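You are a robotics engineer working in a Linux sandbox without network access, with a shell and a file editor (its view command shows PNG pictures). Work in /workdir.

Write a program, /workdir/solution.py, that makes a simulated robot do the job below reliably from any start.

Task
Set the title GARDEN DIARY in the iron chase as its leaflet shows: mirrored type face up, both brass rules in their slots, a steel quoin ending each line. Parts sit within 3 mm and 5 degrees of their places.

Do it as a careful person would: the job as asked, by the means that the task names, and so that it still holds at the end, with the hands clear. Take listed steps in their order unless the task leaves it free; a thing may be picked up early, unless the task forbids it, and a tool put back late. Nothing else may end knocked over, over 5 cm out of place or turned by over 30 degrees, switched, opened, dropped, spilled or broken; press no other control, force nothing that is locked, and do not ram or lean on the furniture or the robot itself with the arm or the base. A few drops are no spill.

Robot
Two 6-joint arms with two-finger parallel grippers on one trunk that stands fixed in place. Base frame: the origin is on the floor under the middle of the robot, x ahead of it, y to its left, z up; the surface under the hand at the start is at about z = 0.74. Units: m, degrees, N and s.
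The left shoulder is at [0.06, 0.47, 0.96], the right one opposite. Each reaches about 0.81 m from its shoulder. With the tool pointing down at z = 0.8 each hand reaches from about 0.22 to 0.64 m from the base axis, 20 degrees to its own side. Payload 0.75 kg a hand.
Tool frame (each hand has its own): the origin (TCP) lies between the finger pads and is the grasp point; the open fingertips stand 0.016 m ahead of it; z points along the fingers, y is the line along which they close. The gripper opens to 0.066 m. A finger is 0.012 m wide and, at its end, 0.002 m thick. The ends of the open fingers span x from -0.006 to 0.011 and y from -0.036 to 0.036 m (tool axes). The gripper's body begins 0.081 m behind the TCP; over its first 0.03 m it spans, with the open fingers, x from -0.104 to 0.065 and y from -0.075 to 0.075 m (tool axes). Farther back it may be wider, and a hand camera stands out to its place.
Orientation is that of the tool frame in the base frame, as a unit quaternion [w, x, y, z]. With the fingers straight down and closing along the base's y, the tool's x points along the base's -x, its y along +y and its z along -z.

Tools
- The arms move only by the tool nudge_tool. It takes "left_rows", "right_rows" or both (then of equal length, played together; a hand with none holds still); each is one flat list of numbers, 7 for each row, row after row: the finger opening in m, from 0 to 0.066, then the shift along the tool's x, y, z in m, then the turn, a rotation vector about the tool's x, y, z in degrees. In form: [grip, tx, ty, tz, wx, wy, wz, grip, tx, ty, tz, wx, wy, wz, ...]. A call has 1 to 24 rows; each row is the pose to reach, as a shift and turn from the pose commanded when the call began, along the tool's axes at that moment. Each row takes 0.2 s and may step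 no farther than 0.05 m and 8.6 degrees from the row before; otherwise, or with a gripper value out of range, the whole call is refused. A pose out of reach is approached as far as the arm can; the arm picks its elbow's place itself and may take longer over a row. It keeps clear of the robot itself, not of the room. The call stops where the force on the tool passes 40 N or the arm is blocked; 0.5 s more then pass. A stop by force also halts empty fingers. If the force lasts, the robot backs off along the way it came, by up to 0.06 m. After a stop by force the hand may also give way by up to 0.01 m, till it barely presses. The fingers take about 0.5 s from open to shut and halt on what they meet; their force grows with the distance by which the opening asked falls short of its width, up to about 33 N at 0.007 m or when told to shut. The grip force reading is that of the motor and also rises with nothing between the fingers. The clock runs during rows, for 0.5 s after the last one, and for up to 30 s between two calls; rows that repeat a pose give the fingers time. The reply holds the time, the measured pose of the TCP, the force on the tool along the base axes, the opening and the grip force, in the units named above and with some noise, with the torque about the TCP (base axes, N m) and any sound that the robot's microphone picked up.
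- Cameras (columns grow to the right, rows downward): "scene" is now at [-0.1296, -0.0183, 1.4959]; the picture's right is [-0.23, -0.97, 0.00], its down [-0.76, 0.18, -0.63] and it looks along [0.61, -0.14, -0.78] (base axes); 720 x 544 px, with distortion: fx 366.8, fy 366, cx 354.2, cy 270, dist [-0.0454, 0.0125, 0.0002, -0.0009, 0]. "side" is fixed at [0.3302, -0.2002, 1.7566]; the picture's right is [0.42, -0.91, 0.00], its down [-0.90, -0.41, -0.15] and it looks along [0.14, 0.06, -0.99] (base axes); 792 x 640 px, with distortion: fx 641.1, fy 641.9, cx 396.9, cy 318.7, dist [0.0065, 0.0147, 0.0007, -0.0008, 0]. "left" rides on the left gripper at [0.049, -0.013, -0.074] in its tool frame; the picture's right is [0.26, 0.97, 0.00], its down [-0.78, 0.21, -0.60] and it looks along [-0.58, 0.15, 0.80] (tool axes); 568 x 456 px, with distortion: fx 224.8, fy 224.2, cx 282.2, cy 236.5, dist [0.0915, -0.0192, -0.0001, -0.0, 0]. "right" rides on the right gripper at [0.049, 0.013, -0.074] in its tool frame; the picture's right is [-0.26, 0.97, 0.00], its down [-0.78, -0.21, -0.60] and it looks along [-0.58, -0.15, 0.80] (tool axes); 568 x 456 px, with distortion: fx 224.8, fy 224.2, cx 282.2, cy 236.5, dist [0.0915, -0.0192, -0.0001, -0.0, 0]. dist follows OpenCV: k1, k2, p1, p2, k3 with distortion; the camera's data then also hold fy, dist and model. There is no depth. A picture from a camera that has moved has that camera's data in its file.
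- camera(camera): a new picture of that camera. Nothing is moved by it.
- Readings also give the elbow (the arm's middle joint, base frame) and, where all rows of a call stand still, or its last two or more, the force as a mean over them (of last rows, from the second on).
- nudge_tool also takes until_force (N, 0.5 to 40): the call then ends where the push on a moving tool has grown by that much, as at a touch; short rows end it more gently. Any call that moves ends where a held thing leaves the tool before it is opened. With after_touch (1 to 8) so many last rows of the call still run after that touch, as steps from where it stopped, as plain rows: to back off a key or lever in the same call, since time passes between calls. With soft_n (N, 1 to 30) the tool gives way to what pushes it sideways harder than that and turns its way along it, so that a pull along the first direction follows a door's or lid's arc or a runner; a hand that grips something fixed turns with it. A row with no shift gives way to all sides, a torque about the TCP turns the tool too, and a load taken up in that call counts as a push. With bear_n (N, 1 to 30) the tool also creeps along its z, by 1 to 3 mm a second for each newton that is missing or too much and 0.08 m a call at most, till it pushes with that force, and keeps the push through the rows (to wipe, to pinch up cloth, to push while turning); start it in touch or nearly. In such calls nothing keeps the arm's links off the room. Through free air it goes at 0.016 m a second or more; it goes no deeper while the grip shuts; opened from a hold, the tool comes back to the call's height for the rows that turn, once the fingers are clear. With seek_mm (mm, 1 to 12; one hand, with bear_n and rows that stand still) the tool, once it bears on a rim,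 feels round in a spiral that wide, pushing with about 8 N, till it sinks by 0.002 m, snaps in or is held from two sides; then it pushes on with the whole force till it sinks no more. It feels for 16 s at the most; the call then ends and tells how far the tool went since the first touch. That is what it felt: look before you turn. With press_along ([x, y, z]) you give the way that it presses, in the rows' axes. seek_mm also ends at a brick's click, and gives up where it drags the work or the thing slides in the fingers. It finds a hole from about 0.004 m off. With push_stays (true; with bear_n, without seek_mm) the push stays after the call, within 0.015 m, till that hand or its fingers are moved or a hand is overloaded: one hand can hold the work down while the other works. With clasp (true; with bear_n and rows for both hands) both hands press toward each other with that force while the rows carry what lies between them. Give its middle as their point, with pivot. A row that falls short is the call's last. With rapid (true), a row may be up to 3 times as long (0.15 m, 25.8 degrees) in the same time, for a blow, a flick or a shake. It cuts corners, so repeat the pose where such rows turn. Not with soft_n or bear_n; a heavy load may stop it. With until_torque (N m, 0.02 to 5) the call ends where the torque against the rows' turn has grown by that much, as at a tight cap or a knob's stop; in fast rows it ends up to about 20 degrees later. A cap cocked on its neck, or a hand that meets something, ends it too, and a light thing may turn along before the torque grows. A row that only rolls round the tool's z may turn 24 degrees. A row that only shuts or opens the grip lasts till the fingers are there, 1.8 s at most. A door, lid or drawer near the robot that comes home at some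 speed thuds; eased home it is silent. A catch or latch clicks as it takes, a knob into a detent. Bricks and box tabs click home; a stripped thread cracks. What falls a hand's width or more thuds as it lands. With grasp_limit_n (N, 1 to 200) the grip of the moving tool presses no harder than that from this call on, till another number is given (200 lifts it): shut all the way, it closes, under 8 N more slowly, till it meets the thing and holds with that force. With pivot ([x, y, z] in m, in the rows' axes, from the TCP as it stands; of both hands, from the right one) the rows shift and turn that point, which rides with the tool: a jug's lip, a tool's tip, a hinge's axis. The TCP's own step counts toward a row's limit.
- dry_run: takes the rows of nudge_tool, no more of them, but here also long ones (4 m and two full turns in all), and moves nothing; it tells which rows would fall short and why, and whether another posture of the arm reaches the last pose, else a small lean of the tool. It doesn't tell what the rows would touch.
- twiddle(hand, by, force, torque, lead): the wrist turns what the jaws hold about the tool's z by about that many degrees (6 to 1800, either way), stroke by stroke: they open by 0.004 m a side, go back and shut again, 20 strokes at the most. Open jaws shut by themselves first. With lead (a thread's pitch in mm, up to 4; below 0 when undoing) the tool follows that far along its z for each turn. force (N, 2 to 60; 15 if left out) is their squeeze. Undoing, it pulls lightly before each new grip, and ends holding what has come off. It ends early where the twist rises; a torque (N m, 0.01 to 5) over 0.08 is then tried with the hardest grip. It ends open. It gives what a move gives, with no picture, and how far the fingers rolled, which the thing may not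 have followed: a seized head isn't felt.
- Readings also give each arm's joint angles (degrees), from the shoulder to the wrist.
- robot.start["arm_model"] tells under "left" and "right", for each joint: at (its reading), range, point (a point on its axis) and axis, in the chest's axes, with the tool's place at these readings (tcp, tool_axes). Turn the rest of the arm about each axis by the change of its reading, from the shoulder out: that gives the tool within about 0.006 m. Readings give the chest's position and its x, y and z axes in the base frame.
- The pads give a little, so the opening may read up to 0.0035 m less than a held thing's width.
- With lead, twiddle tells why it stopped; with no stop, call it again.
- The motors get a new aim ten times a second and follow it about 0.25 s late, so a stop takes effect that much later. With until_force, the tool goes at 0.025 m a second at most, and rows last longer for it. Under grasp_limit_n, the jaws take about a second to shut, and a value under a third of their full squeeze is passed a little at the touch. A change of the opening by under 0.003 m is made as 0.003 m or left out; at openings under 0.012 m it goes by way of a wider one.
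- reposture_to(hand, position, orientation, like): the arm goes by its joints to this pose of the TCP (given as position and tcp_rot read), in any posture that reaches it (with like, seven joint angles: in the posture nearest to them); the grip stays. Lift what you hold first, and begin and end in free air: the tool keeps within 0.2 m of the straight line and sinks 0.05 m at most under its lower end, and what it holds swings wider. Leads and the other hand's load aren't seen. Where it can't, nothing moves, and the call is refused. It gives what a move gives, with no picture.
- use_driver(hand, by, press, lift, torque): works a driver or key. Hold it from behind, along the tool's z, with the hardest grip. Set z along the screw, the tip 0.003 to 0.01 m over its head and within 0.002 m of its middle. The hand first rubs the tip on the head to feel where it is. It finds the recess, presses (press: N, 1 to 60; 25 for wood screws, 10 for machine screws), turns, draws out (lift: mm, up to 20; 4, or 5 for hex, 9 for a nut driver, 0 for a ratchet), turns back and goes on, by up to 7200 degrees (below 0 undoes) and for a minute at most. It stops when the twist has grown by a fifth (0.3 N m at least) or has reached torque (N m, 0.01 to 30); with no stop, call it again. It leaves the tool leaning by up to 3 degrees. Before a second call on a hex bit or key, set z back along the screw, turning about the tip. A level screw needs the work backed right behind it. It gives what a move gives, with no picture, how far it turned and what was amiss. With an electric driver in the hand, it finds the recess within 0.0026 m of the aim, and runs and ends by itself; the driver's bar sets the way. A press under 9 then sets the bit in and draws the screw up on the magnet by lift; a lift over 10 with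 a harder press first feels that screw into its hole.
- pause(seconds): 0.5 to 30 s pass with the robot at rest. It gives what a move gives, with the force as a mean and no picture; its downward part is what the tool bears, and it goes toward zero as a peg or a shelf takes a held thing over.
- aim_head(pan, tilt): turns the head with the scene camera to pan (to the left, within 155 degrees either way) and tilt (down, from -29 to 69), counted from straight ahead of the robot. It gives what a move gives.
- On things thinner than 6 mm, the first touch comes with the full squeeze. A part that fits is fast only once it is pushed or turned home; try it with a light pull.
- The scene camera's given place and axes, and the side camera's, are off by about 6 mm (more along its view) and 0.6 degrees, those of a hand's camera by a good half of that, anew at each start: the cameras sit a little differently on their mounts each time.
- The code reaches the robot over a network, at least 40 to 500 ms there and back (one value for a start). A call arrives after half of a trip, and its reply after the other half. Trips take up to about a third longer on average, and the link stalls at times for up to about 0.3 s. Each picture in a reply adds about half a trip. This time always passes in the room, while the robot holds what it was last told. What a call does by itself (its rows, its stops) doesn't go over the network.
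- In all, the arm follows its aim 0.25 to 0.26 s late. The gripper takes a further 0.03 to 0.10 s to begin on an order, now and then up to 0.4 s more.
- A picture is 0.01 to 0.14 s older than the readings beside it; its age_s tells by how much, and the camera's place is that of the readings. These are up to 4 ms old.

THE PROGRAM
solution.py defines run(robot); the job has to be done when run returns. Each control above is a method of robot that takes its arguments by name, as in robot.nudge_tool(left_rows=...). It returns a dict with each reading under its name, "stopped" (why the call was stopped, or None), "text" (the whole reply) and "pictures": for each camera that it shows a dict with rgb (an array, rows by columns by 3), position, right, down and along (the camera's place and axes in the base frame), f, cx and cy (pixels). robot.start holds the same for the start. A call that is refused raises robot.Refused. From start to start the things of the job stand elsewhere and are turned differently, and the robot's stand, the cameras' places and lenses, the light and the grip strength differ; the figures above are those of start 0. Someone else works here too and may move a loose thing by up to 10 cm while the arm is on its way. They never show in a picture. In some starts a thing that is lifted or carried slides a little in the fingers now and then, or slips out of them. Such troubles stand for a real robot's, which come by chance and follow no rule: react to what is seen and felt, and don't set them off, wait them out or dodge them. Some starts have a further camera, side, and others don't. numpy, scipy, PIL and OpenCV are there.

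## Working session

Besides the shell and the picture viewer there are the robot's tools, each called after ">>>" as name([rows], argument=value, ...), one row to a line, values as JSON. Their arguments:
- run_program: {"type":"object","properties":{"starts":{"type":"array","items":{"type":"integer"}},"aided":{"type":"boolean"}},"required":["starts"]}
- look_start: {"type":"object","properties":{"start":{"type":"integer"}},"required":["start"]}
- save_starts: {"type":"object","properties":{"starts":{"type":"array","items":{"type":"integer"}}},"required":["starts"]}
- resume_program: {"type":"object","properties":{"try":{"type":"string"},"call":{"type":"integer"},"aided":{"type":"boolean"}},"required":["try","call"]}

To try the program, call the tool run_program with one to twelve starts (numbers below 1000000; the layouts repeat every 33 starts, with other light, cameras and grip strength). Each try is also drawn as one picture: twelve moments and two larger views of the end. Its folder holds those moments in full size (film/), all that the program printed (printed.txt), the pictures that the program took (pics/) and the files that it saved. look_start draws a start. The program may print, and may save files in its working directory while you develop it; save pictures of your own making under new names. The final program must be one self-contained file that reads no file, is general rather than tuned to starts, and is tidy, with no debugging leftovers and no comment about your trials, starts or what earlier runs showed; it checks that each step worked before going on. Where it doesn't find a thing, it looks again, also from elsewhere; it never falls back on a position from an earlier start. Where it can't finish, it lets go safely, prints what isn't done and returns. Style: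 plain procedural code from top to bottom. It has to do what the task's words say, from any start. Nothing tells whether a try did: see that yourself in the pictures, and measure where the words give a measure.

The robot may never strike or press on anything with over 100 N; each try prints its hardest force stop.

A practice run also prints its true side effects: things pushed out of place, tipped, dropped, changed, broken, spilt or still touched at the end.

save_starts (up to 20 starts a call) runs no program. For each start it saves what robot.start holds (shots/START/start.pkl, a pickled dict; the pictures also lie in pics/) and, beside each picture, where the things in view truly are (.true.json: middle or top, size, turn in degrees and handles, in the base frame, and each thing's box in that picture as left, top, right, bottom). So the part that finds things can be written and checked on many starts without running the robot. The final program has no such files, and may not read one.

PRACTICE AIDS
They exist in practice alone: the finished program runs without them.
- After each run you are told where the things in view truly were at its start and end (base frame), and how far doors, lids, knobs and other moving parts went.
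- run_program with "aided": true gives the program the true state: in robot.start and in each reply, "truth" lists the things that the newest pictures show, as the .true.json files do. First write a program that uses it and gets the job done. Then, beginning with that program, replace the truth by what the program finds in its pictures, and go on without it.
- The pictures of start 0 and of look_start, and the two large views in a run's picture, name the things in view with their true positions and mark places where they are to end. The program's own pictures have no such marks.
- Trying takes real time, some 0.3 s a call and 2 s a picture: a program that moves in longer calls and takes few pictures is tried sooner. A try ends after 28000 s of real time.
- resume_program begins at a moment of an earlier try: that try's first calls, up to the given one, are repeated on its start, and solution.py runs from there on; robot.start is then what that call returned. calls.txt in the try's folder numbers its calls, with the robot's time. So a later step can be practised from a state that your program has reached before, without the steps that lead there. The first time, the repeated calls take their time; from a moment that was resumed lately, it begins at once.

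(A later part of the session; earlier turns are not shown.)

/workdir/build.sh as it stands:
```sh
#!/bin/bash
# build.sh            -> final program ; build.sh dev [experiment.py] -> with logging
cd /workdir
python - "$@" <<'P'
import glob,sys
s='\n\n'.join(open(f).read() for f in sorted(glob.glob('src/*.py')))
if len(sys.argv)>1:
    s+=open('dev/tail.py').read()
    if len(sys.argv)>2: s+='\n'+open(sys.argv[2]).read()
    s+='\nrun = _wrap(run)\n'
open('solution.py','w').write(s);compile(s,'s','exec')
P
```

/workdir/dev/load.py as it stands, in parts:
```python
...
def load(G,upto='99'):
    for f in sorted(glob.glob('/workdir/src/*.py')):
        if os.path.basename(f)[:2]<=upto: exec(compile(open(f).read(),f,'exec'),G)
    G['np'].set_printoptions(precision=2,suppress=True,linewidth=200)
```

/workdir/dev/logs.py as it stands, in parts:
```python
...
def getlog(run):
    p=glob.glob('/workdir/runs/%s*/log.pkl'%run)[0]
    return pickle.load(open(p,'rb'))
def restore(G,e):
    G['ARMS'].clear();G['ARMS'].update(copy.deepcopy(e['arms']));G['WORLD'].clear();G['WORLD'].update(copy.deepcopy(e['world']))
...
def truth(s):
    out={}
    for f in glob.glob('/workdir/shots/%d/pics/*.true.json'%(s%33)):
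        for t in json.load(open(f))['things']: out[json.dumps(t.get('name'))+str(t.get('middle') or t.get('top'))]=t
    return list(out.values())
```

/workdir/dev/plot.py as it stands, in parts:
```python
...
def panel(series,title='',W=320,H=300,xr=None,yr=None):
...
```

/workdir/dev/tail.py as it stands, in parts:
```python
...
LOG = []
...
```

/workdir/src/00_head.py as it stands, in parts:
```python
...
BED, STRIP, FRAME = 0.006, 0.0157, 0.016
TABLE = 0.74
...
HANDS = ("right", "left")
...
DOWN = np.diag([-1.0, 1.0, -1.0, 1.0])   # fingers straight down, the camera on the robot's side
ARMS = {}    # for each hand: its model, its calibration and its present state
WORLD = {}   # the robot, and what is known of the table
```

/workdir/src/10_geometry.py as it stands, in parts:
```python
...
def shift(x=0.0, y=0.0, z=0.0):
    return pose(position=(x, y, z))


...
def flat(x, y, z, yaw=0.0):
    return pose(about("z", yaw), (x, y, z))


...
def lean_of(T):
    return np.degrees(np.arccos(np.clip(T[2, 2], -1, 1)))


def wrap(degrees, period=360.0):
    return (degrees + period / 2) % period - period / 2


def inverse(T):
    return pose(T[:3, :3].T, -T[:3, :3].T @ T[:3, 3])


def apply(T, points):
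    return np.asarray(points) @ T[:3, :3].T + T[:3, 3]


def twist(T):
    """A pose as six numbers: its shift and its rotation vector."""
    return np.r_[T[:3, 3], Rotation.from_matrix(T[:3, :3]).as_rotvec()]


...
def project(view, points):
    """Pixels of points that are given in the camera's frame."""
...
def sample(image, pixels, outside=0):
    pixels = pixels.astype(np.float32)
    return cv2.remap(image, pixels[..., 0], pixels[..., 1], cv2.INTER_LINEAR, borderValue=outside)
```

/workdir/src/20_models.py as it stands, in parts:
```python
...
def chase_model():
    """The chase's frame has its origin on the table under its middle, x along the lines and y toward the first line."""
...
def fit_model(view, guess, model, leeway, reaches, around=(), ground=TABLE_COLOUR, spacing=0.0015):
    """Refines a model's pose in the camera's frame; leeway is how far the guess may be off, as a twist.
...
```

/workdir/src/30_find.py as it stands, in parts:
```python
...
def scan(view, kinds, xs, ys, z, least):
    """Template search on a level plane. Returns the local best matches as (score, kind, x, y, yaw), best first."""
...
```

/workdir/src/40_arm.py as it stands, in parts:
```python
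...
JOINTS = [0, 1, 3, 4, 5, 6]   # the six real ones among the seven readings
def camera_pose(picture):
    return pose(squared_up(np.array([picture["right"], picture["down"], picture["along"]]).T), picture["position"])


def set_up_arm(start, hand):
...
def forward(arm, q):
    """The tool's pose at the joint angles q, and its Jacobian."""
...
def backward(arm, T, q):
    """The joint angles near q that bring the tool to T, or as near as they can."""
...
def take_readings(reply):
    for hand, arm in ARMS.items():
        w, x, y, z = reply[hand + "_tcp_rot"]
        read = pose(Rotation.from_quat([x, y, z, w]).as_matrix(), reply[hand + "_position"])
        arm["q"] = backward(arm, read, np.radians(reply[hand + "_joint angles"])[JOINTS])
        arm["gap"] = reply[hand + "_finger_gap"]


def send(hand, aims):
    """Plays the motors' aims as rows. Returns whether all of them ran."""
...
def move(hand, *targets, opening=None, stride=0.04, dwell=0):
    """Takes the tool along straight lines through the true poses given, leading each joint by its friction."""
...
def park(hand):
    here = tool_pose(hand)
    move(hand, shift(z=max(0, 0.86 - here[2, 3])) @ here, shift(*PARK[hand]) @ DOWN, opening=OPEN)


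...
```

```bash
cd /workdir && export OPENBLAS_NUM_THREADS=1 && cat > tmp/ca2.py <<'E'
import sys;sys.path.insert(0,'/workdir/dev');from load import *;load(globals(),'50');from logs import *
L=getlog('009');restore(globals(),L['end'])
res=pickle.load(open('tmp/ca1.pkl','rb'))
for h in HANDS:
    V,S=res[h]
    names=sorted({s[2] for s in S})
    mean={n:np.median([(v['T']@f['T'])[:3,3] for v,f,k,z in S if k==n],0) for n in names}
    print(h,{n:np.round(m*1000,1).tolist() for n,m in mean.items()})
    for i,v in enumerate(V):
        row=[]
        for vv,f,k,z in S:
            if vv is v:
                W=v['T']@f['T'];d=W[:3,3]-v['T'][:3,3];dist=np.linalg.norm(d);d/=dist
                e=W[:3,3]-np.r_[mean[k][:2],z]
                p=v['T'][:3,3]+d*(z+.02-v['T'][2,3])/d[2]
                sd=np.sqrt(np.diag(np.linalg.inv(f['information']+np.eye(6))))
                row.append('%s d%.0f dep%+.1f lat%.1f sd%.1f ln%.1f'%(k,dist*1000,e@d*1000,np.linalg.norm(e-(e@d)*d)*1000,sd[:3].max()*1000,lean_of(W)))
        print(i,' | '.join(row))
E
python tmp/ca2.py
```

```text
right {'A': [449.7, -347.5, 741.5], 'D': [499.5, -420.9, 743.2], 'I': [515.9, -368.4, 743.0], 'N': [367.9, -380.4, 742.5], 'R': [417.8, -452.8, 743.4]}
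0 N d226 dep+1.1 lat0.9 sd0.6 ln1.4 | R d228 dep+1.2 lat0.4 sd0.7 ln1.0 | D d229 dep-0.9 lat0.2 sd0.7 ln0.9
1 R d232 dep+2.2 lat1.0 sd0.8 ln1.4
2 A d214 dep+0.0 lat0.4 sd0.5 ln1.2 | R d199 dep+0.1 lat0.1 sd0.6 ln0.5 | I d216 dep-6.0 lat59.0 sd4.7 ln1.7
3 D d255 dep+1.7 lat0.3 sd1.1 ln1.1 | I d271 dep+3.0 lat0.4 sd2.3 ln1.9
4 A d285 dep+2.2 lat1.2 sd0.9 ln0.3 | R d272 dep+1.7 lat0.1 sd0.8 ln0.6 | D d281 dep+3.1 lat0.1 sd1.3 ln0.5 | I d296 dep+6.9 lat1.1 sd3.3 ln3.0
5 D d239 dep-0.2 lat0.4 sd0.5 ln0.7 | A d224 dep+2.8 lat1.5 sd0.8 ln1.8 | I d250 dep+2.7 lat1.0 sd2.0 ln1.6 | I d206 dep+5.4 lat144.6 sd0.8 ln6.2
6 N d248 dep+2.5 lat0.5 sd1.3 ln0.9 | R d220 dep+0.7 lat0.6 sd0.6 ln1.9 | D d242 dep+2.3 lat0.4 sd1.1 ln0.8 | A d260 dep+3.3 lat1.0 sd1.2 ln1.0 | I d270 dep+6.2 lat1.2 sd2.1 ln3.3
7 N d239 dep+1.6 lat0.2 sd0.8 ln0.3 | D d223 dep+1.0 lat0.7 sd0.7 ln1.1 | R d233 dep-0.2 lat0.5 sd0.9 ln0.8 | I d221 dep+0.5 lat0.3 sd1.0 ln1.2
8 
9 D d201 dep+0.1 lat0.5 sd0.7 ln1.0 | A d210 dep+0.8 lat0.1 sd0.4 ln1.3 | R d197 dep-0.8 lat0.2 sd0.5 ln1.1
10 I d252 dep+0.8 lat0.3 sd1.1 ln1.1
11 D d268 dep+2.6 lat0.4 sd0.7 ln1.7 | A d283 dep+2.6 lat1.1 sd1.2 ln0.8 | I d279 dep+2.7 lat1.1 sd1.3 ln1.6
12 A d213 dep+0.9 lat1.0 sd0.6 ln1.4
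13 R d223 dep-0.1 lat0.0 sd1.0 ln0.8 | D d225 dep+1.2 lat0.5 sd0.6 ln0.9 | A d256 dep+2.6 lat0.8 sd1.3 ln1.4 | I d247 dep+0.9 lat0.8 sd0.9 ln0.9
14 D d220 dep+0.7 lat0.8 sd0.6 ln0.6 | R d244 dep+1.1 lat0.5 sd1.1 ln0.6 | I d216 dep-0.1 lat0.6 sd0.7 ln1.4
15 
16 D d192 dep-0.4 lat0.7 sd0.4 ln1.4 | A d213 dep+1.1 lat0.1 sd0.7 ln1.8
17 
18 D d267 dep+0.8 lat0.5 sd0.7 ln0.4 | A d292 dep+2.6 lat0.9 sd1.2 ln0.6 | I d276 dep+1.2 lat1.3 sd1.2 ln1.3
19 A d212 dep+1.5 lat0.7 sd0.6 ln2.4
20 D d224 dep+0.7 lat0.7 sd0.7 ln1.9 | A d264 dep+3.3 lat0.4 sd1.5 ln2.1 | I d243 dep+1.0 lat1.0 sd1.0 ln0.9
left {'A': [489.4, 166.0, 743.4], 'D': [416.9, 58.7, 744.1], 'E': [420.3, 168.7, 742.3], 'G': [487.5, 111.3, 742.8], 'R': [555.7, 53.0, 742.6], 'Y': [417.8, 114.1, 741.9]}
0 A d220 dep+0.1 lat0.0 sd0.5 ln0.8 | E d226 dep+1.6 lat0.4 sd0.9 ln2.2 | G d231 dep+1.2 lat0.5 sd0.7 ln0.7 | R d269 dep+1.4 lat0.6 sd1.4 ln1.2 | Y d235 dep+1.5 lat1.0 sd1.3 ln0.3
1 D d242 dep+0.3 lat0.4 sd0.7 ln1.5 | R d266 dep+1.3 lat1.0 sd1.4 ln1.4
2 A d210 dep+1.0 lat0.5 sd0.5 ln0.9 | G d209 dep+1.5 lat0.7 sd0.7 ln1.3 | D d210 dep-0.6 lat0.3 sd0.5 ln1.1 | Y d197 dep-0.1 lat1.0 sd0.4 ln1.6
3 R d288 dep+1.2 lat0.6 sd1.6 ln1.1
4 A d271 dep+1.6 lat0.4 sd0.7 ln0.6 | G d269 dep+1.5 lat0.5 sd0.6 ln1.7 | R d292 dep+2.8 lat1.0 sd1.9 ln0.9
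5 A d223 dep+0.5 lat1.0 sd0.8 ln1.0
6 G d225 dep+1.3 lat0.2 sd0.6 ln0.2 | A d237 dep+0.9 lat0.4 sd0.9 ln1.1 | E d243 dep+2.3 lat0.8 sd1.1 ln0.7 | Y d231 dep+2.7 lat0.5 sd0.9 ln1.1 | G d230 dep+22.8 lat85.8 sd1.1 ln2.6
7 A d222 dep+0.1 lat0.7 sd0.5 ln0.4 | G d234 dep+0.6 lat0.9 sd0.7 ln0.3 | E d236 dep-0.6 lat0.5 sd1.0 ln1.9
8 D d249 dep+1.4 lat0.6 sd0.7 ln1.2 | R d255 dep+0.5 lat1.4 sd1.3 ln0.7 | G d231 dep+0.8 lat0.3 sd0.7 ln1.5
9 A d205 dep+0.6 lat0.3 sd0.5 ln0.4 | G d205 dep+0.8 lat0.1 sd0.6 ln0.7 | D d218 dep+0.0 lat0.5 sd0.4 ln0.5 | R d240 dep+0.2 lat0.9 sd1.5 ln0.4
10 R d279 dep+0.9 lat1.0 sd1.2 ln1.1
11 A d266 dep+0.9 lat1.3 sd0.6 ln1.6 | R d297 dep+3.1 lat0.9 sd1.4 ln1.9
12 
13 A d238 dep+0.5 lat0.2 sd0.8 ln1.4 | D d239 dep-0.4 lat0.2 sd0.6 ln1.1 | G d226 dep+1.2 lat0.2 sd0.7 ln1.1 | Y d243 dep+3.0 lat0.4 sd1.2 ln0.6
```

```bash
cd /workdir && export OPENBLAS_NUM_THREADS=1 && cat > dev/embed.py <<'E'
# usage: embed.py RUN [index|end] -> prints python code that restores ARMS/WORLD state
import sys,pickle,base64,zlib;sys.path.insert(0,'/workdir/dev');from logs import *
L=getlog(sys.argv[1]);w=sys.argv[2] if len(sys.argv)>2 else 'end'
if w=='end': st=L['end']
else: st=[e for e in L['log'] if 'arms' in e and e['n']<=int(w)][-1]
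print("_ST=_pk.loads(__import__('zlib').decompress(__import__('base64').b64decode(%r)))"%base64.b64encode(zlib.compress(pickle.dumps(dict(arms=st['arms'],world=st['world'])))))
E
python dev/embed.py 009 > tmp/x2.py && cat >> tmp/x2.py <<'E'
def run(robot):
    WORLD.update(_ST['world'],robot=robot)
    for h in HANDS:
        set_up_arm(robot.start,h)
        for k in ('mount','offsets'): ARMS[h][k]=_ST['arms'][h][k]
    park('left')
    h='right';rng=np.random.default_rng(0)
    for base in (flat(.38,-.1,.84,-90)@DOWN,flat(.33,-.25,.83,0)@DOWN,flat(.52,-.25,.83,90)@DOWN):
        move(h,shift(z=.03)@base);T=base
        for i in range(32):
            if i%4==0: T=shift(*rng.normal(0,.003,3))@base
            if i%4==3: take_readings(robot.pause(seconds=2.0)); LOG.append(dict(k='pause',q=ARMS[h]['q'].copy()))
            else: move(h,T,stride=.005)
    # slow steps of single joints
    for j in range(6):
        a=ARMS[h];qa=backward(a,a['aim'],a['q'])
        for s in [.25]*10+[-.25]*14+[.25]*4:
            qa[j]+=np.radians(s);send(h,[forward(a,qa)[0]]);LOG.append(dict(k='step',j=j,qa=qa.copy(),q=a['q'].copy()))
    park(h)
E
./build.sh dev tmp/x2.py
```

```text
(no output)
```

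>>> run_program(starts=[9])

```text
start 9: the program ran to its end; ended at 299 s after 269 calls; force stops 0; side effects: none; picture: runs/010_start9/film.png
truly, at the start (base frame, m): iron chase middle [0.482, -0.147, 0.748], turned -95.0 degrees; letter g type middle [0.477, 0.11, 0.756], turned -97.0 degrees; letter a type middle [0.456, -0.345, 0.756], turned -112.0 degrees; letter r type middle [0.543, 0.054, 0.756], turned -99.0 degrees; letter d type middle [0.506, -0.416, 0.756], turned -101.0 degrees; letter e type middle [0.411, 0.167, 0.756], turned -88.0 degrees; letter n type middle [0.376, -0.378, 0.756], turned -108.0 degrees; leaf ornament middle [0.36, -0.429, 0.756], turned -113.0 degrees; letter d type middle [0.407, 0.059, 0.756], turned -92.0 degrees; letter i type middle [0.521, -0.364, 0.756], turned -102.0 degrees; letter a type middle [0.479, 0.164, 0.756], turned -90.0 degrees; letter r type middle [0.426, -0.449, 0.756], turned -108.0 degrees; letter y type middle [0.409, 0.113, 0.756], turned -92.0 degrees; leaf ornament middle [0.441, -0.397, 0.756], turned -108.0 degrees; brass rule middle [0.432, -0.503, 0.756], turned -16.0 degrees; steel quoin middle [0.475, 0.056, 0.755], turned -96.0 degrees
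truly, at the end (base frame, m): iron chase middle [0.482, -0.147, 0.748], turned -95.0 degrees; letter g type middle [0.477, 0.11, 0.756], turned -97.0 degrees; letter a type middle [0.456, -0.345, 0.756], turned -112.0 degrees; letter r type middle [0.543, 0.054, 0.756], turned -99.0 degrees; letter d type middle [0.506, -0.416, 0.756], turned -101.0 degrees; letter e type middle [0.411, 0.167, 0.756], turned -88.0 degrees; letter n type middle [0.376, -0.378, 0.756], turned -108.0 degrees; leaf ornament middle [0.36, -0.429, 0.756], turned -113.0 degrees; letter d type middle [0.407, 0.059, 0.756], turned -92.0 degrees; letter i type middle [0.521, -0.364, 0.756], turned -102.0 degrees; letter a type middle [0.479, 0.164, 0.756], turned -90.0 degrees; letter r type middle [0.426, -0.449, 0.756], turned -108.0 degrees; letter y type middle [0.409, 0.113, 0.756], turned -92.0 degrees; leaf ornament middle [0.441, -0.397, 0.756], turned -108.0 degrees; brass rule middle [0.432, -0.503, 0.756], turned -16.0 degrees; steel quoin middle [0.475, 0.056, 0.755], turned -96.0 degrees
calls 269 real 125 cpu 1
```

```bash
cd /workdir && export OPENBLAS_NUM_THREADS=1 && cat > tmp/lg1.py <<'E'
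import sys;sys.path.insert(0,'/workdir/dev');from load import *;load(globals(),'50');from logs import *;from plot import panel
L=getlog('010');restore(globals(),L['end']);a=ARMS['right']
n=0
for e in L['log']:
    if e['k']=='move' and e['h']=='right':
        n+=1
        if n<30 or 52<n<66: print('mv',np.degrees(e['goal']-e['q0']),'err',np.degrees(e['q']-e['goal']),'mm',((e['T']-e['targets'][-1])[:3,3]*1000).round(1));last=e
    if e['k']=='pause' and n<20: print('   pause',np.degrees(e['q']-last['q']))
P=[]
for j in range(6):
    S=[e for e in L['log'] if e['k']=='step' and e['j']==j]
    x=np.degrees([e['qa'][j] for e in S]);y=np.degrees([e['q'][j]-e['qa'][j] for e in S])
    P.append(panel([(x,y,(255,0,0),'-'),(x,y,(0,0,255),0)],'j%d lag vs aim'%j,W=400))
cv2.imwrite('tmp/a.png',np.vstack([np.hstack(P[:3]),np.hstack(P[3:])]))
E
python tmp/lg1.py
```

```text
mv [-10.82  22.65   5.79   1.45 -31.26  76.94] err [-0.04 -0.73 -0.27  0.45 -0.01 -0.2 ] mm [0.8 2.7 7.6]
mv [-0.03  3.    2.08 -0.45 -4.07  0.14] err [-0.02 -0.69 -0.2   0.01  0.02 -0.03] mm [1.7 1.8 6.8]
mv [ 0.02  0.69  0.2  -0.01 -0.02  0.03] err [-0.02 -0.57 -0.17  0.01 -0.02  0.13] mm [1.5 1.6 5.7]
mv [ 0.02  0.57  0.17 -0.01  0.02 -0.13] err [ 0.08 -0.63  0.05 -0.08  0.28 -0.38] mm [-0.3  0.3  5.1]
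   pause [ 0.01 -0.01  0.08  0.   -0.07  0.01]
mv [-0.18  0.54  0.22  0.08 -0.47  0.28] err [-0.03 -0.49 -0.16  0.3   0.22 -0.1 ] mm [0.3 1.3 4.9]
mv [ 0.03  0.49  0.16 -0.3  -0.22  0.1 ] err [ 0.02 -0.35 -0.32  0.16  0.14  0.09] mm [0.9 2.  4.5]
mv [-0.02  0.35  0.32 -0.16 -0.14 -0.09] err [-0.05 -0.39 -0.17  0.31  0.14 -0.53] mm [0.4 1.3 4.1]
   pause [ 0.03  0.    0.06 -0.13 -0.06  0.09]
mv [ 0.05  1.69 -1.59 -0.18  0.31  0.47] err [ 0.04 -0.68 -0.63  0.01  0.44 -0.21] mm [2.  2.8 8.9]
mv [-0.04  0.68  0.63 -0.01 -0.44  0.21] err [ 0.03 -0.64 -0.1   0.01 -0.25 -0.07] mm [1.6 2.3 6. ]
mv [-0.03  0.64  0.1  -0.01  0.25  0.07] err [-0.05 -0.48 -0.15  0.04  0.45  0.09] mm [0.4 0.1 4.9]
   pause [-0.01  0.01  0.07 -0.   -0.08  0.15]
mv [ 0.38 -1.26  2.76 -0.04 -1.31  0.08] err [-0.08 -0.58 -0.3   0.01 -0.    0.05] mm [2.4 1.8 6.3]
mv [ 0.08  0.58  0.3  -0.01  0.   -0.05] err [-0.09 -0.58 -0.21  0.02 -0.08 -0.54] mm [2.3 1.6 5.9]
mv [ 0.09  0.58  0.21 -0.02  0.08  0.54] err [ 0.01 -0.55 -0.03  0.06  0.62  0.13] mm [-0.8 -0.4  4.8]
   pause [ 0.03  0.02  0.07  0.   -0.09  0.03]
mv [ 0.33  0.68  0.53 -0.06 -1.24  0.22] err [-0.09 -0.58 -0.53  0.02  0.57 -0.05] mm [2.  1.4 7.4]
mv [ 0.09  0.58  0.53 -0.02 -0.57  0.05] err [ 0.09 -0.62 -0.09 -0.15 -0.18  0.35] mm [1.4 2.1 5.7]
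mv [-0.09  0.62  0.09  0.15  0.18 -0.35] err [ 0.08 -0.58 -0.16  0.14  0.19  0.13] mm [0.1 1.9 5.7]
   pause [-0.08 -0.08  0.25  0.15 -0.06 -0.24]
mv [-0.5   0.83 -0.99 -0.29  0.6  -0.4 ] err [ 0.04 -0.84 -0.16  0.02  0.01 -0.48] mm [1.4 2.2 7.9]
mv [-0.04  0.84  0.16 -0.02 -0.01  0.48] err [-0.12 -0.72  0.02  0.16 -0.07 -0.14] mm [1.5 0.8 6. ]
mv [ 0.12  0.72 -0.02 -0.16  0.07  0.14] err [ 0.   -0.71 -0.01  0.03  0.18  0.04] mm [0.5 0.7 6. ]
   pause [ 0.02  0.03 -0.05 -0.    0.02  0.02]
mv [ 0.04  1.67 -1.87 -0.03  0.73  0.  ] err [-0.04 -0.57 -0.63  0.    0.55  0.04] mm [2.1 1.9 7.9]
mv [ 0.04  0.57  0.63 -0.   -0.55 -0.04] err [ 0.11 -0.43 -0.26 -0.11  0.16 -0.09] mm [0.7 1.8 4.9]
mv [-0.11  0.43  0.26  0.11 -0.16  0.09] err [ 0.01 -0.48 -0.04  0.39 -0.26 -0.1 ] mm [0.4 2.5 4.4]
mv [-0.66 -0.04  0.58 -0.4   0.13 -0.54] err [-0.15  0.11 -0.2   0.35  0.26 -0.64] mm [ 0.1 -0.1  0. ]
mv [ 0.15 -0.11  0.2  -0.35 -0.26  0.64] err [ 0.1  -0.51 -0.18  0.05  0.27  0.15] mm [-0.   1.5  5.2]
mv [-0.1   0.51  0.18 -0.05 -0.27 -0.15] err [-0.14 -0.58  0.24  0.06 -0.29 -0.18] mm [ 1.3 -0.1  3.8]
mv [ -9.28 -24.06  36.43  -0.06 -11.67 -99.16] err [-0.16 -1.03  0.48  0.28 -0.6  -0.55] mm [0.6 0.2 4.3]
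mv [-0.09  5.5   0.76 -0.28 -5.12  0.31] err [-0.09 -0.74  0.09  0.37 -0.17  0.01] mm [1.1 1.3 4.2]
mv [ 0.09  0.74 -0.09 -0.37  0.17 -0.01] err [ 0.06 -0.68 -0.4   0.35  0.26 -0.05] mm [1.9 3.2 5.7]
mv [-0.06  0.68  0.4  -0.35 -0.26  0.05] err [-0.09 -0.68  0.21  0.52 -0.41 -0.45] mm [0.7 1.5 3.4]
mv [-0.05  0.59  0.47 -0.59 -0.17  0.04] err [ 0.04 -0.49 -0.27  0.59 -0.13  0.11] mm [1.7 3.4 5.8]
mv [-0.04  0.49  0.27 -0.59  0.13 -0.11] err [-0.03 -0.48 -0.03  0.69  0.4  -0.57] mm [-1.   1.7  4.5]
mv [ 0.08 -1.56  3.5  -0.64 -1.94  0.6 ] err [ 0.06 -0.41 -0.41  0.59  0.29  0.16] mm [0.9 3.1 5.6]
mv [-0.06  0.41  0.41 -0.59 -0.29 -0.16] err [-0.01 -0.33 -0.19  0.49 -0.03 -0.45] mm [1.1 2.2 3.9]
mv [ 0.01  0.33  0.19 -0.49  0.03  0.45] err [-0.06 -0.36 -0.    0.71  0.24 -0.26] mm [-0.8  1.6  3.2]
mv [ 0.17  0.41 -0.04 -0.62 -0.46  0.24] err [ 0.04 -0.44 -0.36  0.59  0.27  0.06] mm [0.9 2.9 5.7]
mv [-0.04  0.44  0.36 -0.59 -0.27 -0.06] err [-0.02 -0.39 -0.2   0.66 -0.03 -0.69] mm [1.1 2.7 4.5]
mv [ 0.02  0.39  0.2  -0.66  0.03  0.69] err [ 0.04 -0.37  0.07  0.61  0.39 -0.04] mm [-1.8  1.6  2.9]
mv [-0.81  1.31 -1.22 -0.61 -0.18 -0.73] err [ 0.05 -0.65 -0.35  0.59 -0.01 -0.58] mm [2.1 3.6 7.5]
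mv [-0.05  0.65  0.35 -0.59  0.01  0.58] err [ 0.03 -0.54 -0.26  0.63  0.3  -0.29] mm [0.5 2.7 6.1]
mv [-0.03  0.54  0.26 -0.63 -0.3   0.29] err [ 0.04 -0.5  -0.19  0.63  0.19 -0.04] mm [0.4 2.8 5.4]
mv [ 0.13 -0.7   0.81 -0.63  0.39  0.21] err [-0.01 -0.48 -0.24  0.68  0.35 -0.01] mm [0.1 2.4 5.4]
mv [ 0.01  0.48  0.24 -0.68 -0.35  0.01] err [ 0.01 -0.48  0.21  0.62 -0.25  0.02] mm [-0.3  2.2  3.2]
```

View /workdir/tmp/a.png

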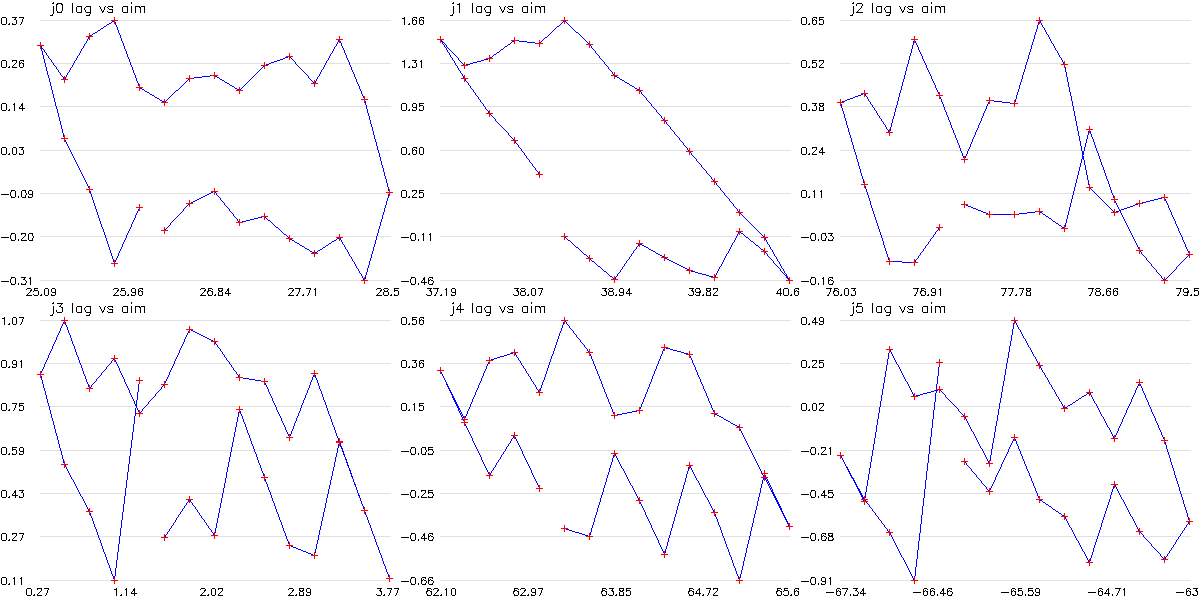

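```bash
cd /workdir && export OPENBLAS_NUM_THREADS=1 && cat > tmp/lg2.py <<'E'
import sys;sys.path.insert(0,'/workdir/dev');from load import *;load(globals(),'50');from logs import *;from plot import panel
L=getlog('010');restore(globals(),L['end']);a=ARMS['right']
np.set_printoptions(precision=3)
n=0
for i,e in enumerate(L['log']):
    if e['k']=='step' and e['j']==0:
        r=L['log'][i-1]['r'];n+=1
        if n<16: print(np.degrees(e['q']),np.array(r['right_joint angles'])[JOINTS],r['right_position'],r['right_tcp_rot'],r['left_position'],r['left_tcp_rot'],r['left_joint angles'])
print(r.keys())
E
python tmp/lg2.py
```

```text
[ 26.154  38.151  76.98    1.813  62.687 -66.55 ] [ 26.2  38.2  76.9   1.8  62.8 -66.5] [0.5165, -0.2393, 0.8321] [-0.023, 0.718, -0.695, -0.007] [0.2885, 0.4463, 1.0016] [-0.011, 0.008, 1.0, -0.017] [4.2, -22.6, 0.0, 123.8, 2.0, 80.0, 2.9]
[ 26.477  38.126  77.025   1.806  62.662 -66.549] [ 26.5  38.2  76.9   1.8  62.8 -66.5] [0.5151, -0.2368, 0.8321] [-0.023, 0.72, -0.693, -0.007] [0.2885, 0.4463, 1.0016] [-0.011, 0.008, 1.0, -0.017] [4.2, -22.6, 0.0, 123.8, 2.0, 80.0, 2.9]
[ 26.758  38.223  76.885   1.873  62.846 -66.456] [ 26.8  38.2  77.    1.8  62.8 -66.5] [0.5138, -0.2344, 0.8319] [-0.022, 0.721, -0.692, -0.008] [0.2885, 0.4463, 1.0016] [-0.011, 0.008, 1.0, -0.017] [4.2, -22.6, 0.0, 123.8, 2.0, 80.0, 2.9]
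[ 26.925  38.136  77.046   1.871  62.772 -66.532] [ 26.9  38.2  77.    1.8  62.8 -66.5] [0.5127, -0.2333, 0.8319] [-0.022, 0.723, -0.691, -0.008] [0.2885, 0.4463, 1.0016] [-0.011, 0.008, 1.0, -0.017] [4.2, -22.6, 0.0, 123.8, 2.0, 80.0, 2.9]
[ 27.191  38.214  76.892   1.854  63.205 -66.497] [ 27.2  38.2  77.    1.8  63.1 -66.5] [0.5109, -0.2316, 0.8319] [-0.019, 0.724, -0.689, -0.009] [0.2885, 0.4463, 1.0016] [-0.011, 0.008, 1.0, -0.017] [4.2, -22.6, 0.0, 123.8, 2.0, 80.0, 2.9]
[ 27.383  38.229  76.907   1.851  63.172 -66.466] [ 27.4  38.2  76.9   1.8  63.1 -66.5] [0.5101, -0.2301, 0.8317] [-0.019, 0.725, -0.688, -0.009] [0.2885, 0.4463, 1.0016] [-0.011, 0.008, 1.0, -0.017] [4.2, -22.6, 0.0, 123.8, 2.0, 80.0, 2.9]
[ 27.594  38.252  76.878   1.837  63.537 -66.405] [ 27.6  38.2  76.9   1.8  63.4 -66.4] [0.5082, -0.229, 0.8316] [-0.016, 0.726, -0.687, -0.01] [0.2885, 0.4463, 1.0016] [-0.011, 0.008, 1.0, -0.017] [4.2, -22.6, 0.0, 123.8, 2.0, 80.0, 2.9]
[ 27.885  38.225  76.933   1.796  63.249 -66.264] [ 27.9  38.2  76.9   1.8  63.3 -66.4] [0.5077, -0.2265, 0.8316] [-0.018, 0.727, -0.686, -0.009] [0.2885, 0.4463, 1.0016] [-0.011, 0.008, 1.0, -0.017] [4.2, -22.6, 0.0, 123.8, 2.0, 80.0, 2.9]
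[ 28.023  38.199  76.964   1.961  63.175 -66.522] [ 28.1  38.2  76.9   1.9  63.2 -66.4] [0.507, -0.2249, 0.8317] [-0.019, 0.729, -0.684, -0.01] [0.2885, 0.4463, 1.0016] [-0.011, 0.008, 1.0, -0.017] [4.2, -22.6, 0.0, 123.8, 2.0, 80.0, 2.9]
[ 28.506  38.264  76.811   1.703  63.541 -66.407] [ 28.5  38.2  76.9   1.7  63.4 -66.4] [0.5048, -0.2221, 0.8318] [-0.016, 0.732, -0.681, -0.009] [0.2885, 0.4463, 1.0016] [-0.011, 0.008, 1.0, -0.017] [4.2, -22.6, 0.0, 123.8, 2.0, 80.0, 2.9]
[ 28.501  38.281  76.781   1.703  63.555 -66.412] [ 28.5  38.3  76.9   1.7  63.4 -66.4] [0.5049, -0.2221, 0.8318] [-0.016, 0.732, -0.681, -0.009] [0.2885, 0.4463, 1.0016] [-0.011, 0.008, 1.0, -0.017] [4.2, -22.6, 0.0, 123.8, 2.0, 80.0, 2.9]
[ 28.41   38.305  76.803   1.67   63.256 -66.493] [ 28.4  38.3  76.9   1.7  63.1 -66.4] [0.5061, -0.2225, 0.8315] [-0.018, 0.732, -0.681, -0.008] [0.2885, 0.4463, 1.0016] [-0.011, 0.008, 1.0, -0.017] [4.2, -22.6, 0.0, 123.8, 2.0, 80.0, 2.9]
[ 28.043  38.189  77.047   1.763  62.916 -66.421] [ 28.1  38.3  76.9   1.7  63.1 -66.4] [0.5076, -0.2251, 0.8314] [-0.02, 0.729, -0.684, -0.008] [0.2885, 0.4463, 1.0016] [-0.011, 0.008, 1.0, -0.017] [4.2, -22.6, 0.0, 123.8, 2.0, 80.0, 2.9]
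[ 27.864  38.239  76.988   1.757  63.292 -66.508] [ 27.9  38.3  77.    1.7  63.3 -66.5] [0.5074, -0.227, 0.8312] [-0.017, 0.729, -0.685, -0.009] [0.2885, 0.4463, 1.0016] [-0.011, 0.008, 1.0, -0.017] [4.2, -22.6, 0.0, 123.8, 2.0, 80.0, 2.9]
[ 27.59   38.278  76.891   1.719  63.461 -66.521] [ 27.6  38.3  76.9   1.7  63.4 -66.5] [0.5085, -0.2293, 0.8313] [-0.016, 0.727, -0.686, -0.009] [0.2885, 0.4463, 1.0016] [-0.011, 0.008, 1.0, -0.017] [4.2, -22.6, 0.0, 123.8, 2.0, 80.0, 2.9]
dict_keys(['stopped', 't', 'left_position', 'left_tcp_rot', 'left_force', 'left_wrist_torque', 'left_finger_gap', 'left_gripper_force', 'left_joint angles', 'left_elbow', 'right_position', 'right_tcp_rot', 'right_force', 'right_wrist_torque', 'right_finger_gap', 'right_gripper_force', 'right_joint angles', 'right_elbow', "right joints allow a turn about the tool's z of", 'chest position', 'chest axes', 'head pan, tilt'])
```

```bash
cd /workdir && export OPENBLAS_NUM_THREADS=1 && python dev/embed.py 009 > tmp/st9.py && cp tmp/st9.py tmp/x2.py && cat >> tmp/x2.py <<'E'
def run(robot):
    WORLD.update(_ST['world'],robot=robot)
    for h in HANDS:
        set_up_arm(robot.start,h)
        for k in ('mount','offsets'): ARMS[h][k]=_ST['arms'][h][k]
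    park('left')
    h='right';a=ARMS[h]
    base=flat(.38,-.1,.84,-90)@DOWN
    move(h,shift(z=.03)@base,base)
    def rec(tag): LOG.append(dict(k='x',tag=tag,qa=backward(a,a['aim'],a['q']),q=a['q'].copy(),T=forward(a,a['q'])[0],aim=a['aim'].copy()))
    for i in range(10): send(h,[a['aim']]);rec('same1')
    for i in range(10): send(h,[a['aim']]*4);rec('same4')
    for i in range(10): send(h,[a['aim']@shift(x=.00002*(-1)**i)]);rec('tiny')
    for i in range(10): send(h,[a['aim']@shift(x=.0005*(-1)**i)]);rec('half')
    A=a['aim'].copy()
    for i in range(12): send(h,[shift(z=.03)@A]);send(h,[A]);rec('down1')
    for i in range(12): send(h,[shift(z=.03)@A]);send(h,[shift(z=.03*(5-k)/6)@A for k in range(6)]);rec('down6')
    for i in range(12): send(h,[shift(z=.03)@A]);send(h,[shift(z=.03*(5-k)/6)@A for k in range(6)]+[A]*3);rec('down6+3')
    for i in range(12):
        send(h,[shift(z=.03)@A]);t=twist(inverse(a['aim'])@A)*np.repeat([1,180/np.pi],3)
        take_readings(robot.nudge_tool(right_rows=[.066,*t],until_force=30));a['aim']=A;rec('until')
    park(h)
E
./build.sh dev tmp/x2.py
```

```text
(no output)
```

>>> run_program(starts=[9])

```text
start 9: the program ran to its end; ended at 174 s after 139 calls; force stops 0; side effects: none; picture: runs/011_start9/film.png
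truly, at the start (base frame, m): iron chase middle [0.482, -0.147, 0.748], turned -95.0 degrees; letter g type middle [0.477, 0.11, 0.756], turned -97.0 degrees; letter a type middle [0.456, -0.345, 0.756], turned -112.0 degrees; letter r type middle [0.543, 0.054, 0.756], turned -99.0 degrees; letter d type middle [0.506, -0.416, 0.756], turned -101.0 degrees; letter e type middle [0.411, 0.167, 0.756], turned -88.0 degrees; letter n type middle [0.376, -0.378, 0.756], turned -108.0 degrees; leaf ornament middle [0.36, -0.429, 0.756], turned -113.0 degrees; letter d type middle [0.407, 0.059, 0.756], turned -92.0 degrees; letter i type middle [0.521, -0.364, 0.756], turned -102.0 degrees; letter a type middle [0.479, 0.164, 0.756], turned -90.0 degrees; letter r type middle [0.426, -0.449, 0.756], turned -108.0 degrees; letter y type middle [0.409, 0.113, 0.756], turned -92.0 degrees; leaf ornament middle [0.441, -0.397, 0.756], turned -108.0 degrees; brass rule middle [0.432, -0.503, 0.756], turned -16.0 degrees; steel quoin middle [0.475, 0.056, 0.755], turned -96.0 degrees
truly, at the end (base frame, m): iron chase middle [0.482, -0.147, 0.748], turned -95.0 degrees; letter g type middle [0.477, 0.11, 0.756], turned -97.0 degrees; letter a type middle [0.456, -0.345, 0.756], turned -112.0 degrees; letter r type middle [0.543, 0.054, 0.756], turned -99.0 degrees; letter d type middle [0.506, -0.416, 0.756], turned -101.0 degrees; letter e type middle [0.411, 0.167, 0.756], turned -88.0 degrees; letter n type middle [0.376, -0.378, 0.756], turned -108.0 degrees; leaf ornament middle [0.36, -0.429, 0.756], turned -113.0 degrees; letter d type middle [0.407, 0.059, 0.756], turned -92.0 degrees; letter i type middle [0.521, -0.364, 0.756], turned -102.0 degrees; letter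 a type middle [0.479, 0.164, 0.756], turned -90.0 degrees; letter r type middle [0.426, -0.449, 0.756], turned -108.0 degrees; letter y type middle [0.409, 0.113, 0.756], turned -92.0 degrees; leaf ornament middle [0.441, -0.397, 0.756], turned -108.0 degrees; brass rule middle [0.432, -0.503, 0.756], turned -16.0 degrees; steel quoin middle [0.475, 0.056, 0.755], turned -96.0 degrees
calls 139 real 82 cpu 1
```

```bash
cd /workdir && export OPENBLAS_NUM_THREADS=1 && cat > tmp/lg3.py <<'E'
import sys;sys.path.insert(0,'/workdir/dev');from load import *;load(globals(),'50');from logs import *;from plot import panel
L=getlog('011');restore(globals(),L['end']);a=ARMS['right']
X=[e for e in L['log'] if e['k']=='x']
for tag in dict.fromkeys(e['tag'] for e in X):
    S=[e for e in X if e['tag']==tag]
    lag=np.degrees([e['q']-e['qa'] for e in S]);P=np.array([e['T'][:3,3] for e in S])*1000
    print(tag,'lag',lag.mean(0),'sd',np.degrees([e['q'] for e in S]).std(0),'pos sd',P.std(0))
    if tag in('same1','down6'): print(lag)
E
python tmp/lg3.py
```

```text
same1 lag [ 0.1  -0.36 -0.3   0.23  0.28 -0.49] sd [0.02 0.03 0.09 0.04 0.06 0.04] pos sd [0.21 0.34 0.56]
[[ 0.12 -0.41 -0.41  0.21  0.29 -0.46]
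 [ 0.11 -0.35 -0.45  0.22  0.39 -0.47]
 [ 0.11 -0.36 -0.39  0.22  0.34 -0.47]
 [ 0.1  -0.37 -0.33  0.22  0.29 -0.49]
 [ 0.1  -0.38 -0.27  0.22  0.24 -0.49]
 [ 0.1  -0.38 -0.22  0.22  0.19 -0.49]
 [ 0.05 -0.33 -0.28  0.36  0.31 -0.6 ]
 [ 0.1  -0.33 -0.23  0.23  0.27 -0.49]
 [ 0.09 -0.34 -0.2   0.23  0.25 -0.5 ]
 [ 0.08 -0.33 -0.17  0.23  0.2  -0.43]]
same4 lag [ 0.04 -0.22 -0.14  0.32  0.24 -0.52] sd [0.03 0.07 0.06 0.07 0.06 0.06] pos sd [0.1  0.16 0.53]
tiny lag [ 0.02 -0.1  -0.1   0.31  0.22 -0.47] sd [0.02 0.05 0.05 0.06 0.05 0.06] pos sd [0.05 0.08 0.27]
half lag [-0.04 -0.06 -0.12  0.38  0.23 -0.55] sd [0.   0.05 0.1  0.   0.05 0.  ] pos sd [0.2  0.22 0.07]
down1 lag [ 0.1  -0.45 -0.68  0.23  0.62  0.09] sd [0.08 0.08 0.13 0.1  0.11 0.2 ] pos sd [0.35 0.46 0.44]
down6 lag [ 0.06 -0.34 -0.64  0.19  0.37 -0.03] sd [0.01 0.11 0.17 0.   0.13 0.02] pos sd [0.29 0.32 0.43]
[[ 0.09 -0.25 -0.66  0.2   0.39 -0.  ]
 [ 0.08 -0.33 -0.8   0.19  0.6  -0.  ]
 [ 0.07 -0.14 -0.87  0.2   0.48 -0.01]
 [ 0.06 -0.5  -0.38  0.19  0.24 -0.03]
 [ 0.07 -0.27 -0.86  0.19  0.6  -0.01]
 [ 0.05 -0.33 -0.65  0.19  0.34 -0.03]
 [ 0.04 -0.33 -0.68  0.19  0.36 -0.04]
 [ 0.06 -0.49 -0.38  0.19  0.23 -0.03]
 [ 0.05 -0.47 -0.39  0.19  0.22 -0.04]
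 [ 0.05 -0.37 -0.58  0.19  0.3  -0.04]
 [ 0.04 -0.38 -0.68  0.19  0.42 -0.04]
 [ 0.04 -0.21 -0.73  0.19  0.3  -0.04]]
down6+3 lag [ 0.03 -0.41 -0.48  0.19  0.26 -0.05] sd [0.01 0.08 0.15 0.   0.11 0.01] pos sd [0.24 0.31 0.4 ]
until lag [ 0.03 -0.4  -0.47  0.2   0.24 -0.06] sd [0.01 0.18 0.22 0.   0.15 0.03] pos sd [0.43 0.53 0.99]
```

```bash
cd /workdir && export OPENBLAS_NUM_THREADS=1
cat > tmp/st1.py <<'E'
import sys;sys.path.insert(0,'/workdir/dev');from load import *;load(globals(),'50');from logs import *
for s in range(33):
    st=pickle.load(open('shots/%d/start.pkl'%s,'rb'));c=[t for t in truth(s) if 'chase' in t['name']][0]
    C=flat(*c['centre'][:2],TABLE,c['yaw']);row=''
    for cam,p in st['pictures'].items():
        v=dict(p,image=p['rgb'].astype(np.float32),T=camera_pose(p),open=np.ones(p['rgb'].shape[:2],np.uint8),camera=cam)
        if cam not in('scene',):continue
        m=scan(v,['chase'],np.arange(-.04,.04,.005)+C[0,3],np.arange(-.04,.04,.005)+C[1,3],TABLE+FRAME,.4)
        if not m: continue
        G=flat(*m[0][2:4],TABLE,c['yaw']+wrap(m[0][4]-c['yaw'],180))
        f=fit_model(v,inverse(v['T'])@G,chase_model(),(.01,.01,.005,.01,.01,.1),(4,2),spacing=.005)
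        u=np.linspace(-.07,.07,29)
        cols=[np.median(sample(v['image'],project(v,apply(f['T'],np.c_[u,u*0+y,u*0+STRIP]))[None])[0],0) for y in(.051,0,-.051)]
        row+=' %s %.2f +v%s mid%s -v%s'%(cam,f['share'],*[c_.astype(int) for c_ in cols])
    print(s,c['yaw'],row)
E
python tmp/st1.py
```

```text
0 -9.0 
1 4.0 
2 -90.0 
3 -7.0 
4 -1.0 
5 -91.0 
6 -91.0 
7 -96.0 
8 -179.0 
9 -95.0 
10 -82.0 
11 -169.0 
12 160.0 
13 92.0 
14 -177.0 
15 -92.0 
16 -165.0 
17 -91.0 
18 9.0 
19 -90.0 
20 0.0 
21 -93.0 
22 101.0 
23 -172.0 
24 -96.0 
25 -3.0 
26 -94.0 
27 -12.0 
28 102.0 
29 11.0 
30 15.0 
31 93.0 
32 17.0 
```

```bash
cd /workdir && export OPENBLAS_NUM_THREADS=1 && sed -i "s/np.arange(-.04,.04,.005)+C\[0,3\],np.arange(-.04,.04,.005)+C\[1,3\]/np.arange(-.2,.2,.005)+C[0,3],np.arange(-.2,.2,.005)+C[1,3]/" tmp/st1.py && python tmp/st1.py
```

```text
0 -9.0  scene 0.82 +v[147 101  80] mid[147 100  77] -v[185 124  84]
1 4.0  scene 0.67 +v[117  81  58] mid[39 32 26] -v[150  97  62]
2 -90.0  scene 0.82 +v[166 126  99] mid[173 130  99] -v[211 159 116]
3 -7.0  scene 0.58 +v[145  97  71] mid[140 102  72] -v[55 44 32]
4 -1.0  scene 0.76 +v[121  81  59] mid[119  78  55] -v[152  96  60]
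5 -91.0  scene 0.90 +v[150 107  80] mid[154 108  78] -v[194 138  95]
6 -91.0  scene 0.81 +v[140 102  79] mid[145 101  74] -v[184 133  96]
7 -96.0  scene 0.87 +v[122  89  67] mid[126  90  66] -v[156 112  79]
8 -179.0  scene 0.86 +v[126  91  78] mid[136  99  83] -v[172 124  98]
9 -95.0  scene 0.88 +v[112  82  62] mid[117  86  63] -v[150 107  75]
10 -82.0  scene 0.92 +v[150 115  91] mid[153 115  88] -v[192 144 104]
11 -169.0  scene 0.88 +v[150 107  83] mid[163 120  93] -v[203 144 106]
12 160.0  scene 0.64 +v[125  84  61] mid[81 68 58] -v[177 119  79]
13 92.0  scene 0.87 +v[132  98  80] mid[136  96  73] -v[180 127  90]
14 -177.0  scene 0.78 +v[100  68  50] mid[115  77  54] -v[151 101  67]
15 -92.0  scene 0.88 +v[126  95  73] mid[130  96  72] -v[163 120  87]
16 -165.0  scene 0.91 +v[139 100  74] mid[150 108  79] -v[196 140  95]
17 -91.0  scene 0.85 +v[145 106  80] mid[154 108  78] -v[189 135  94]
18 9.0  scene 0.86 +v[140 103  83] mid[138  98  76] -v[164 114  82]
19 -90.0  scene 0.86 +v[135 101  81] mid[139 100  78] -v[170 124  93]
20 0.0  scene 0.90 +v[174 131 105] mid[168 123  97] -v[200 141 101]
21 -93.0  scene 0.89 +v[124  86  65] mid[131  87  63] -v[157 108  77]
22 101.0  scene 0.65 +v[107  81  61] mid[116  81  57] -v[151 107  72]
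23 -172.0  scene 0.88 +v[158 113  83] mid[171 125  88] -v[225 159 106]
24 -96.0  scene 0.83 +v[145 105  81] mid[150 105  80] -v[180 129  94]
25 -3.0  scene 0.70 +v[138 102  78] mid[144 102  76] -v[29 24 15]
26 -94.0  scene 0.89 +v[144 102  79] mid[145  98  76] -v[183 128  93]
27 -12.0  scene 0.83 +v[159 102  72] mid[159  99  68] -v[198 121  74]
28 102.0  scene 0.78 +v[122  87  65] mid[127  86  61] -v[163 113  75]
29 11.0  scene 0.87 +v[154 113  90] mid[152 107  82] -v[185 128  90]
30 15.0  scene 0.80 +v[166 125  99] mid[166 121  92] -v[205 145 101]
31 93.0  scene 0.81 +v[150 116  97] mid[154 113  89] -v[197 144 105]
32 17.0  scene 0.75 +v[159 112  87] mid[156 107  79] -v[198 133  92]
```

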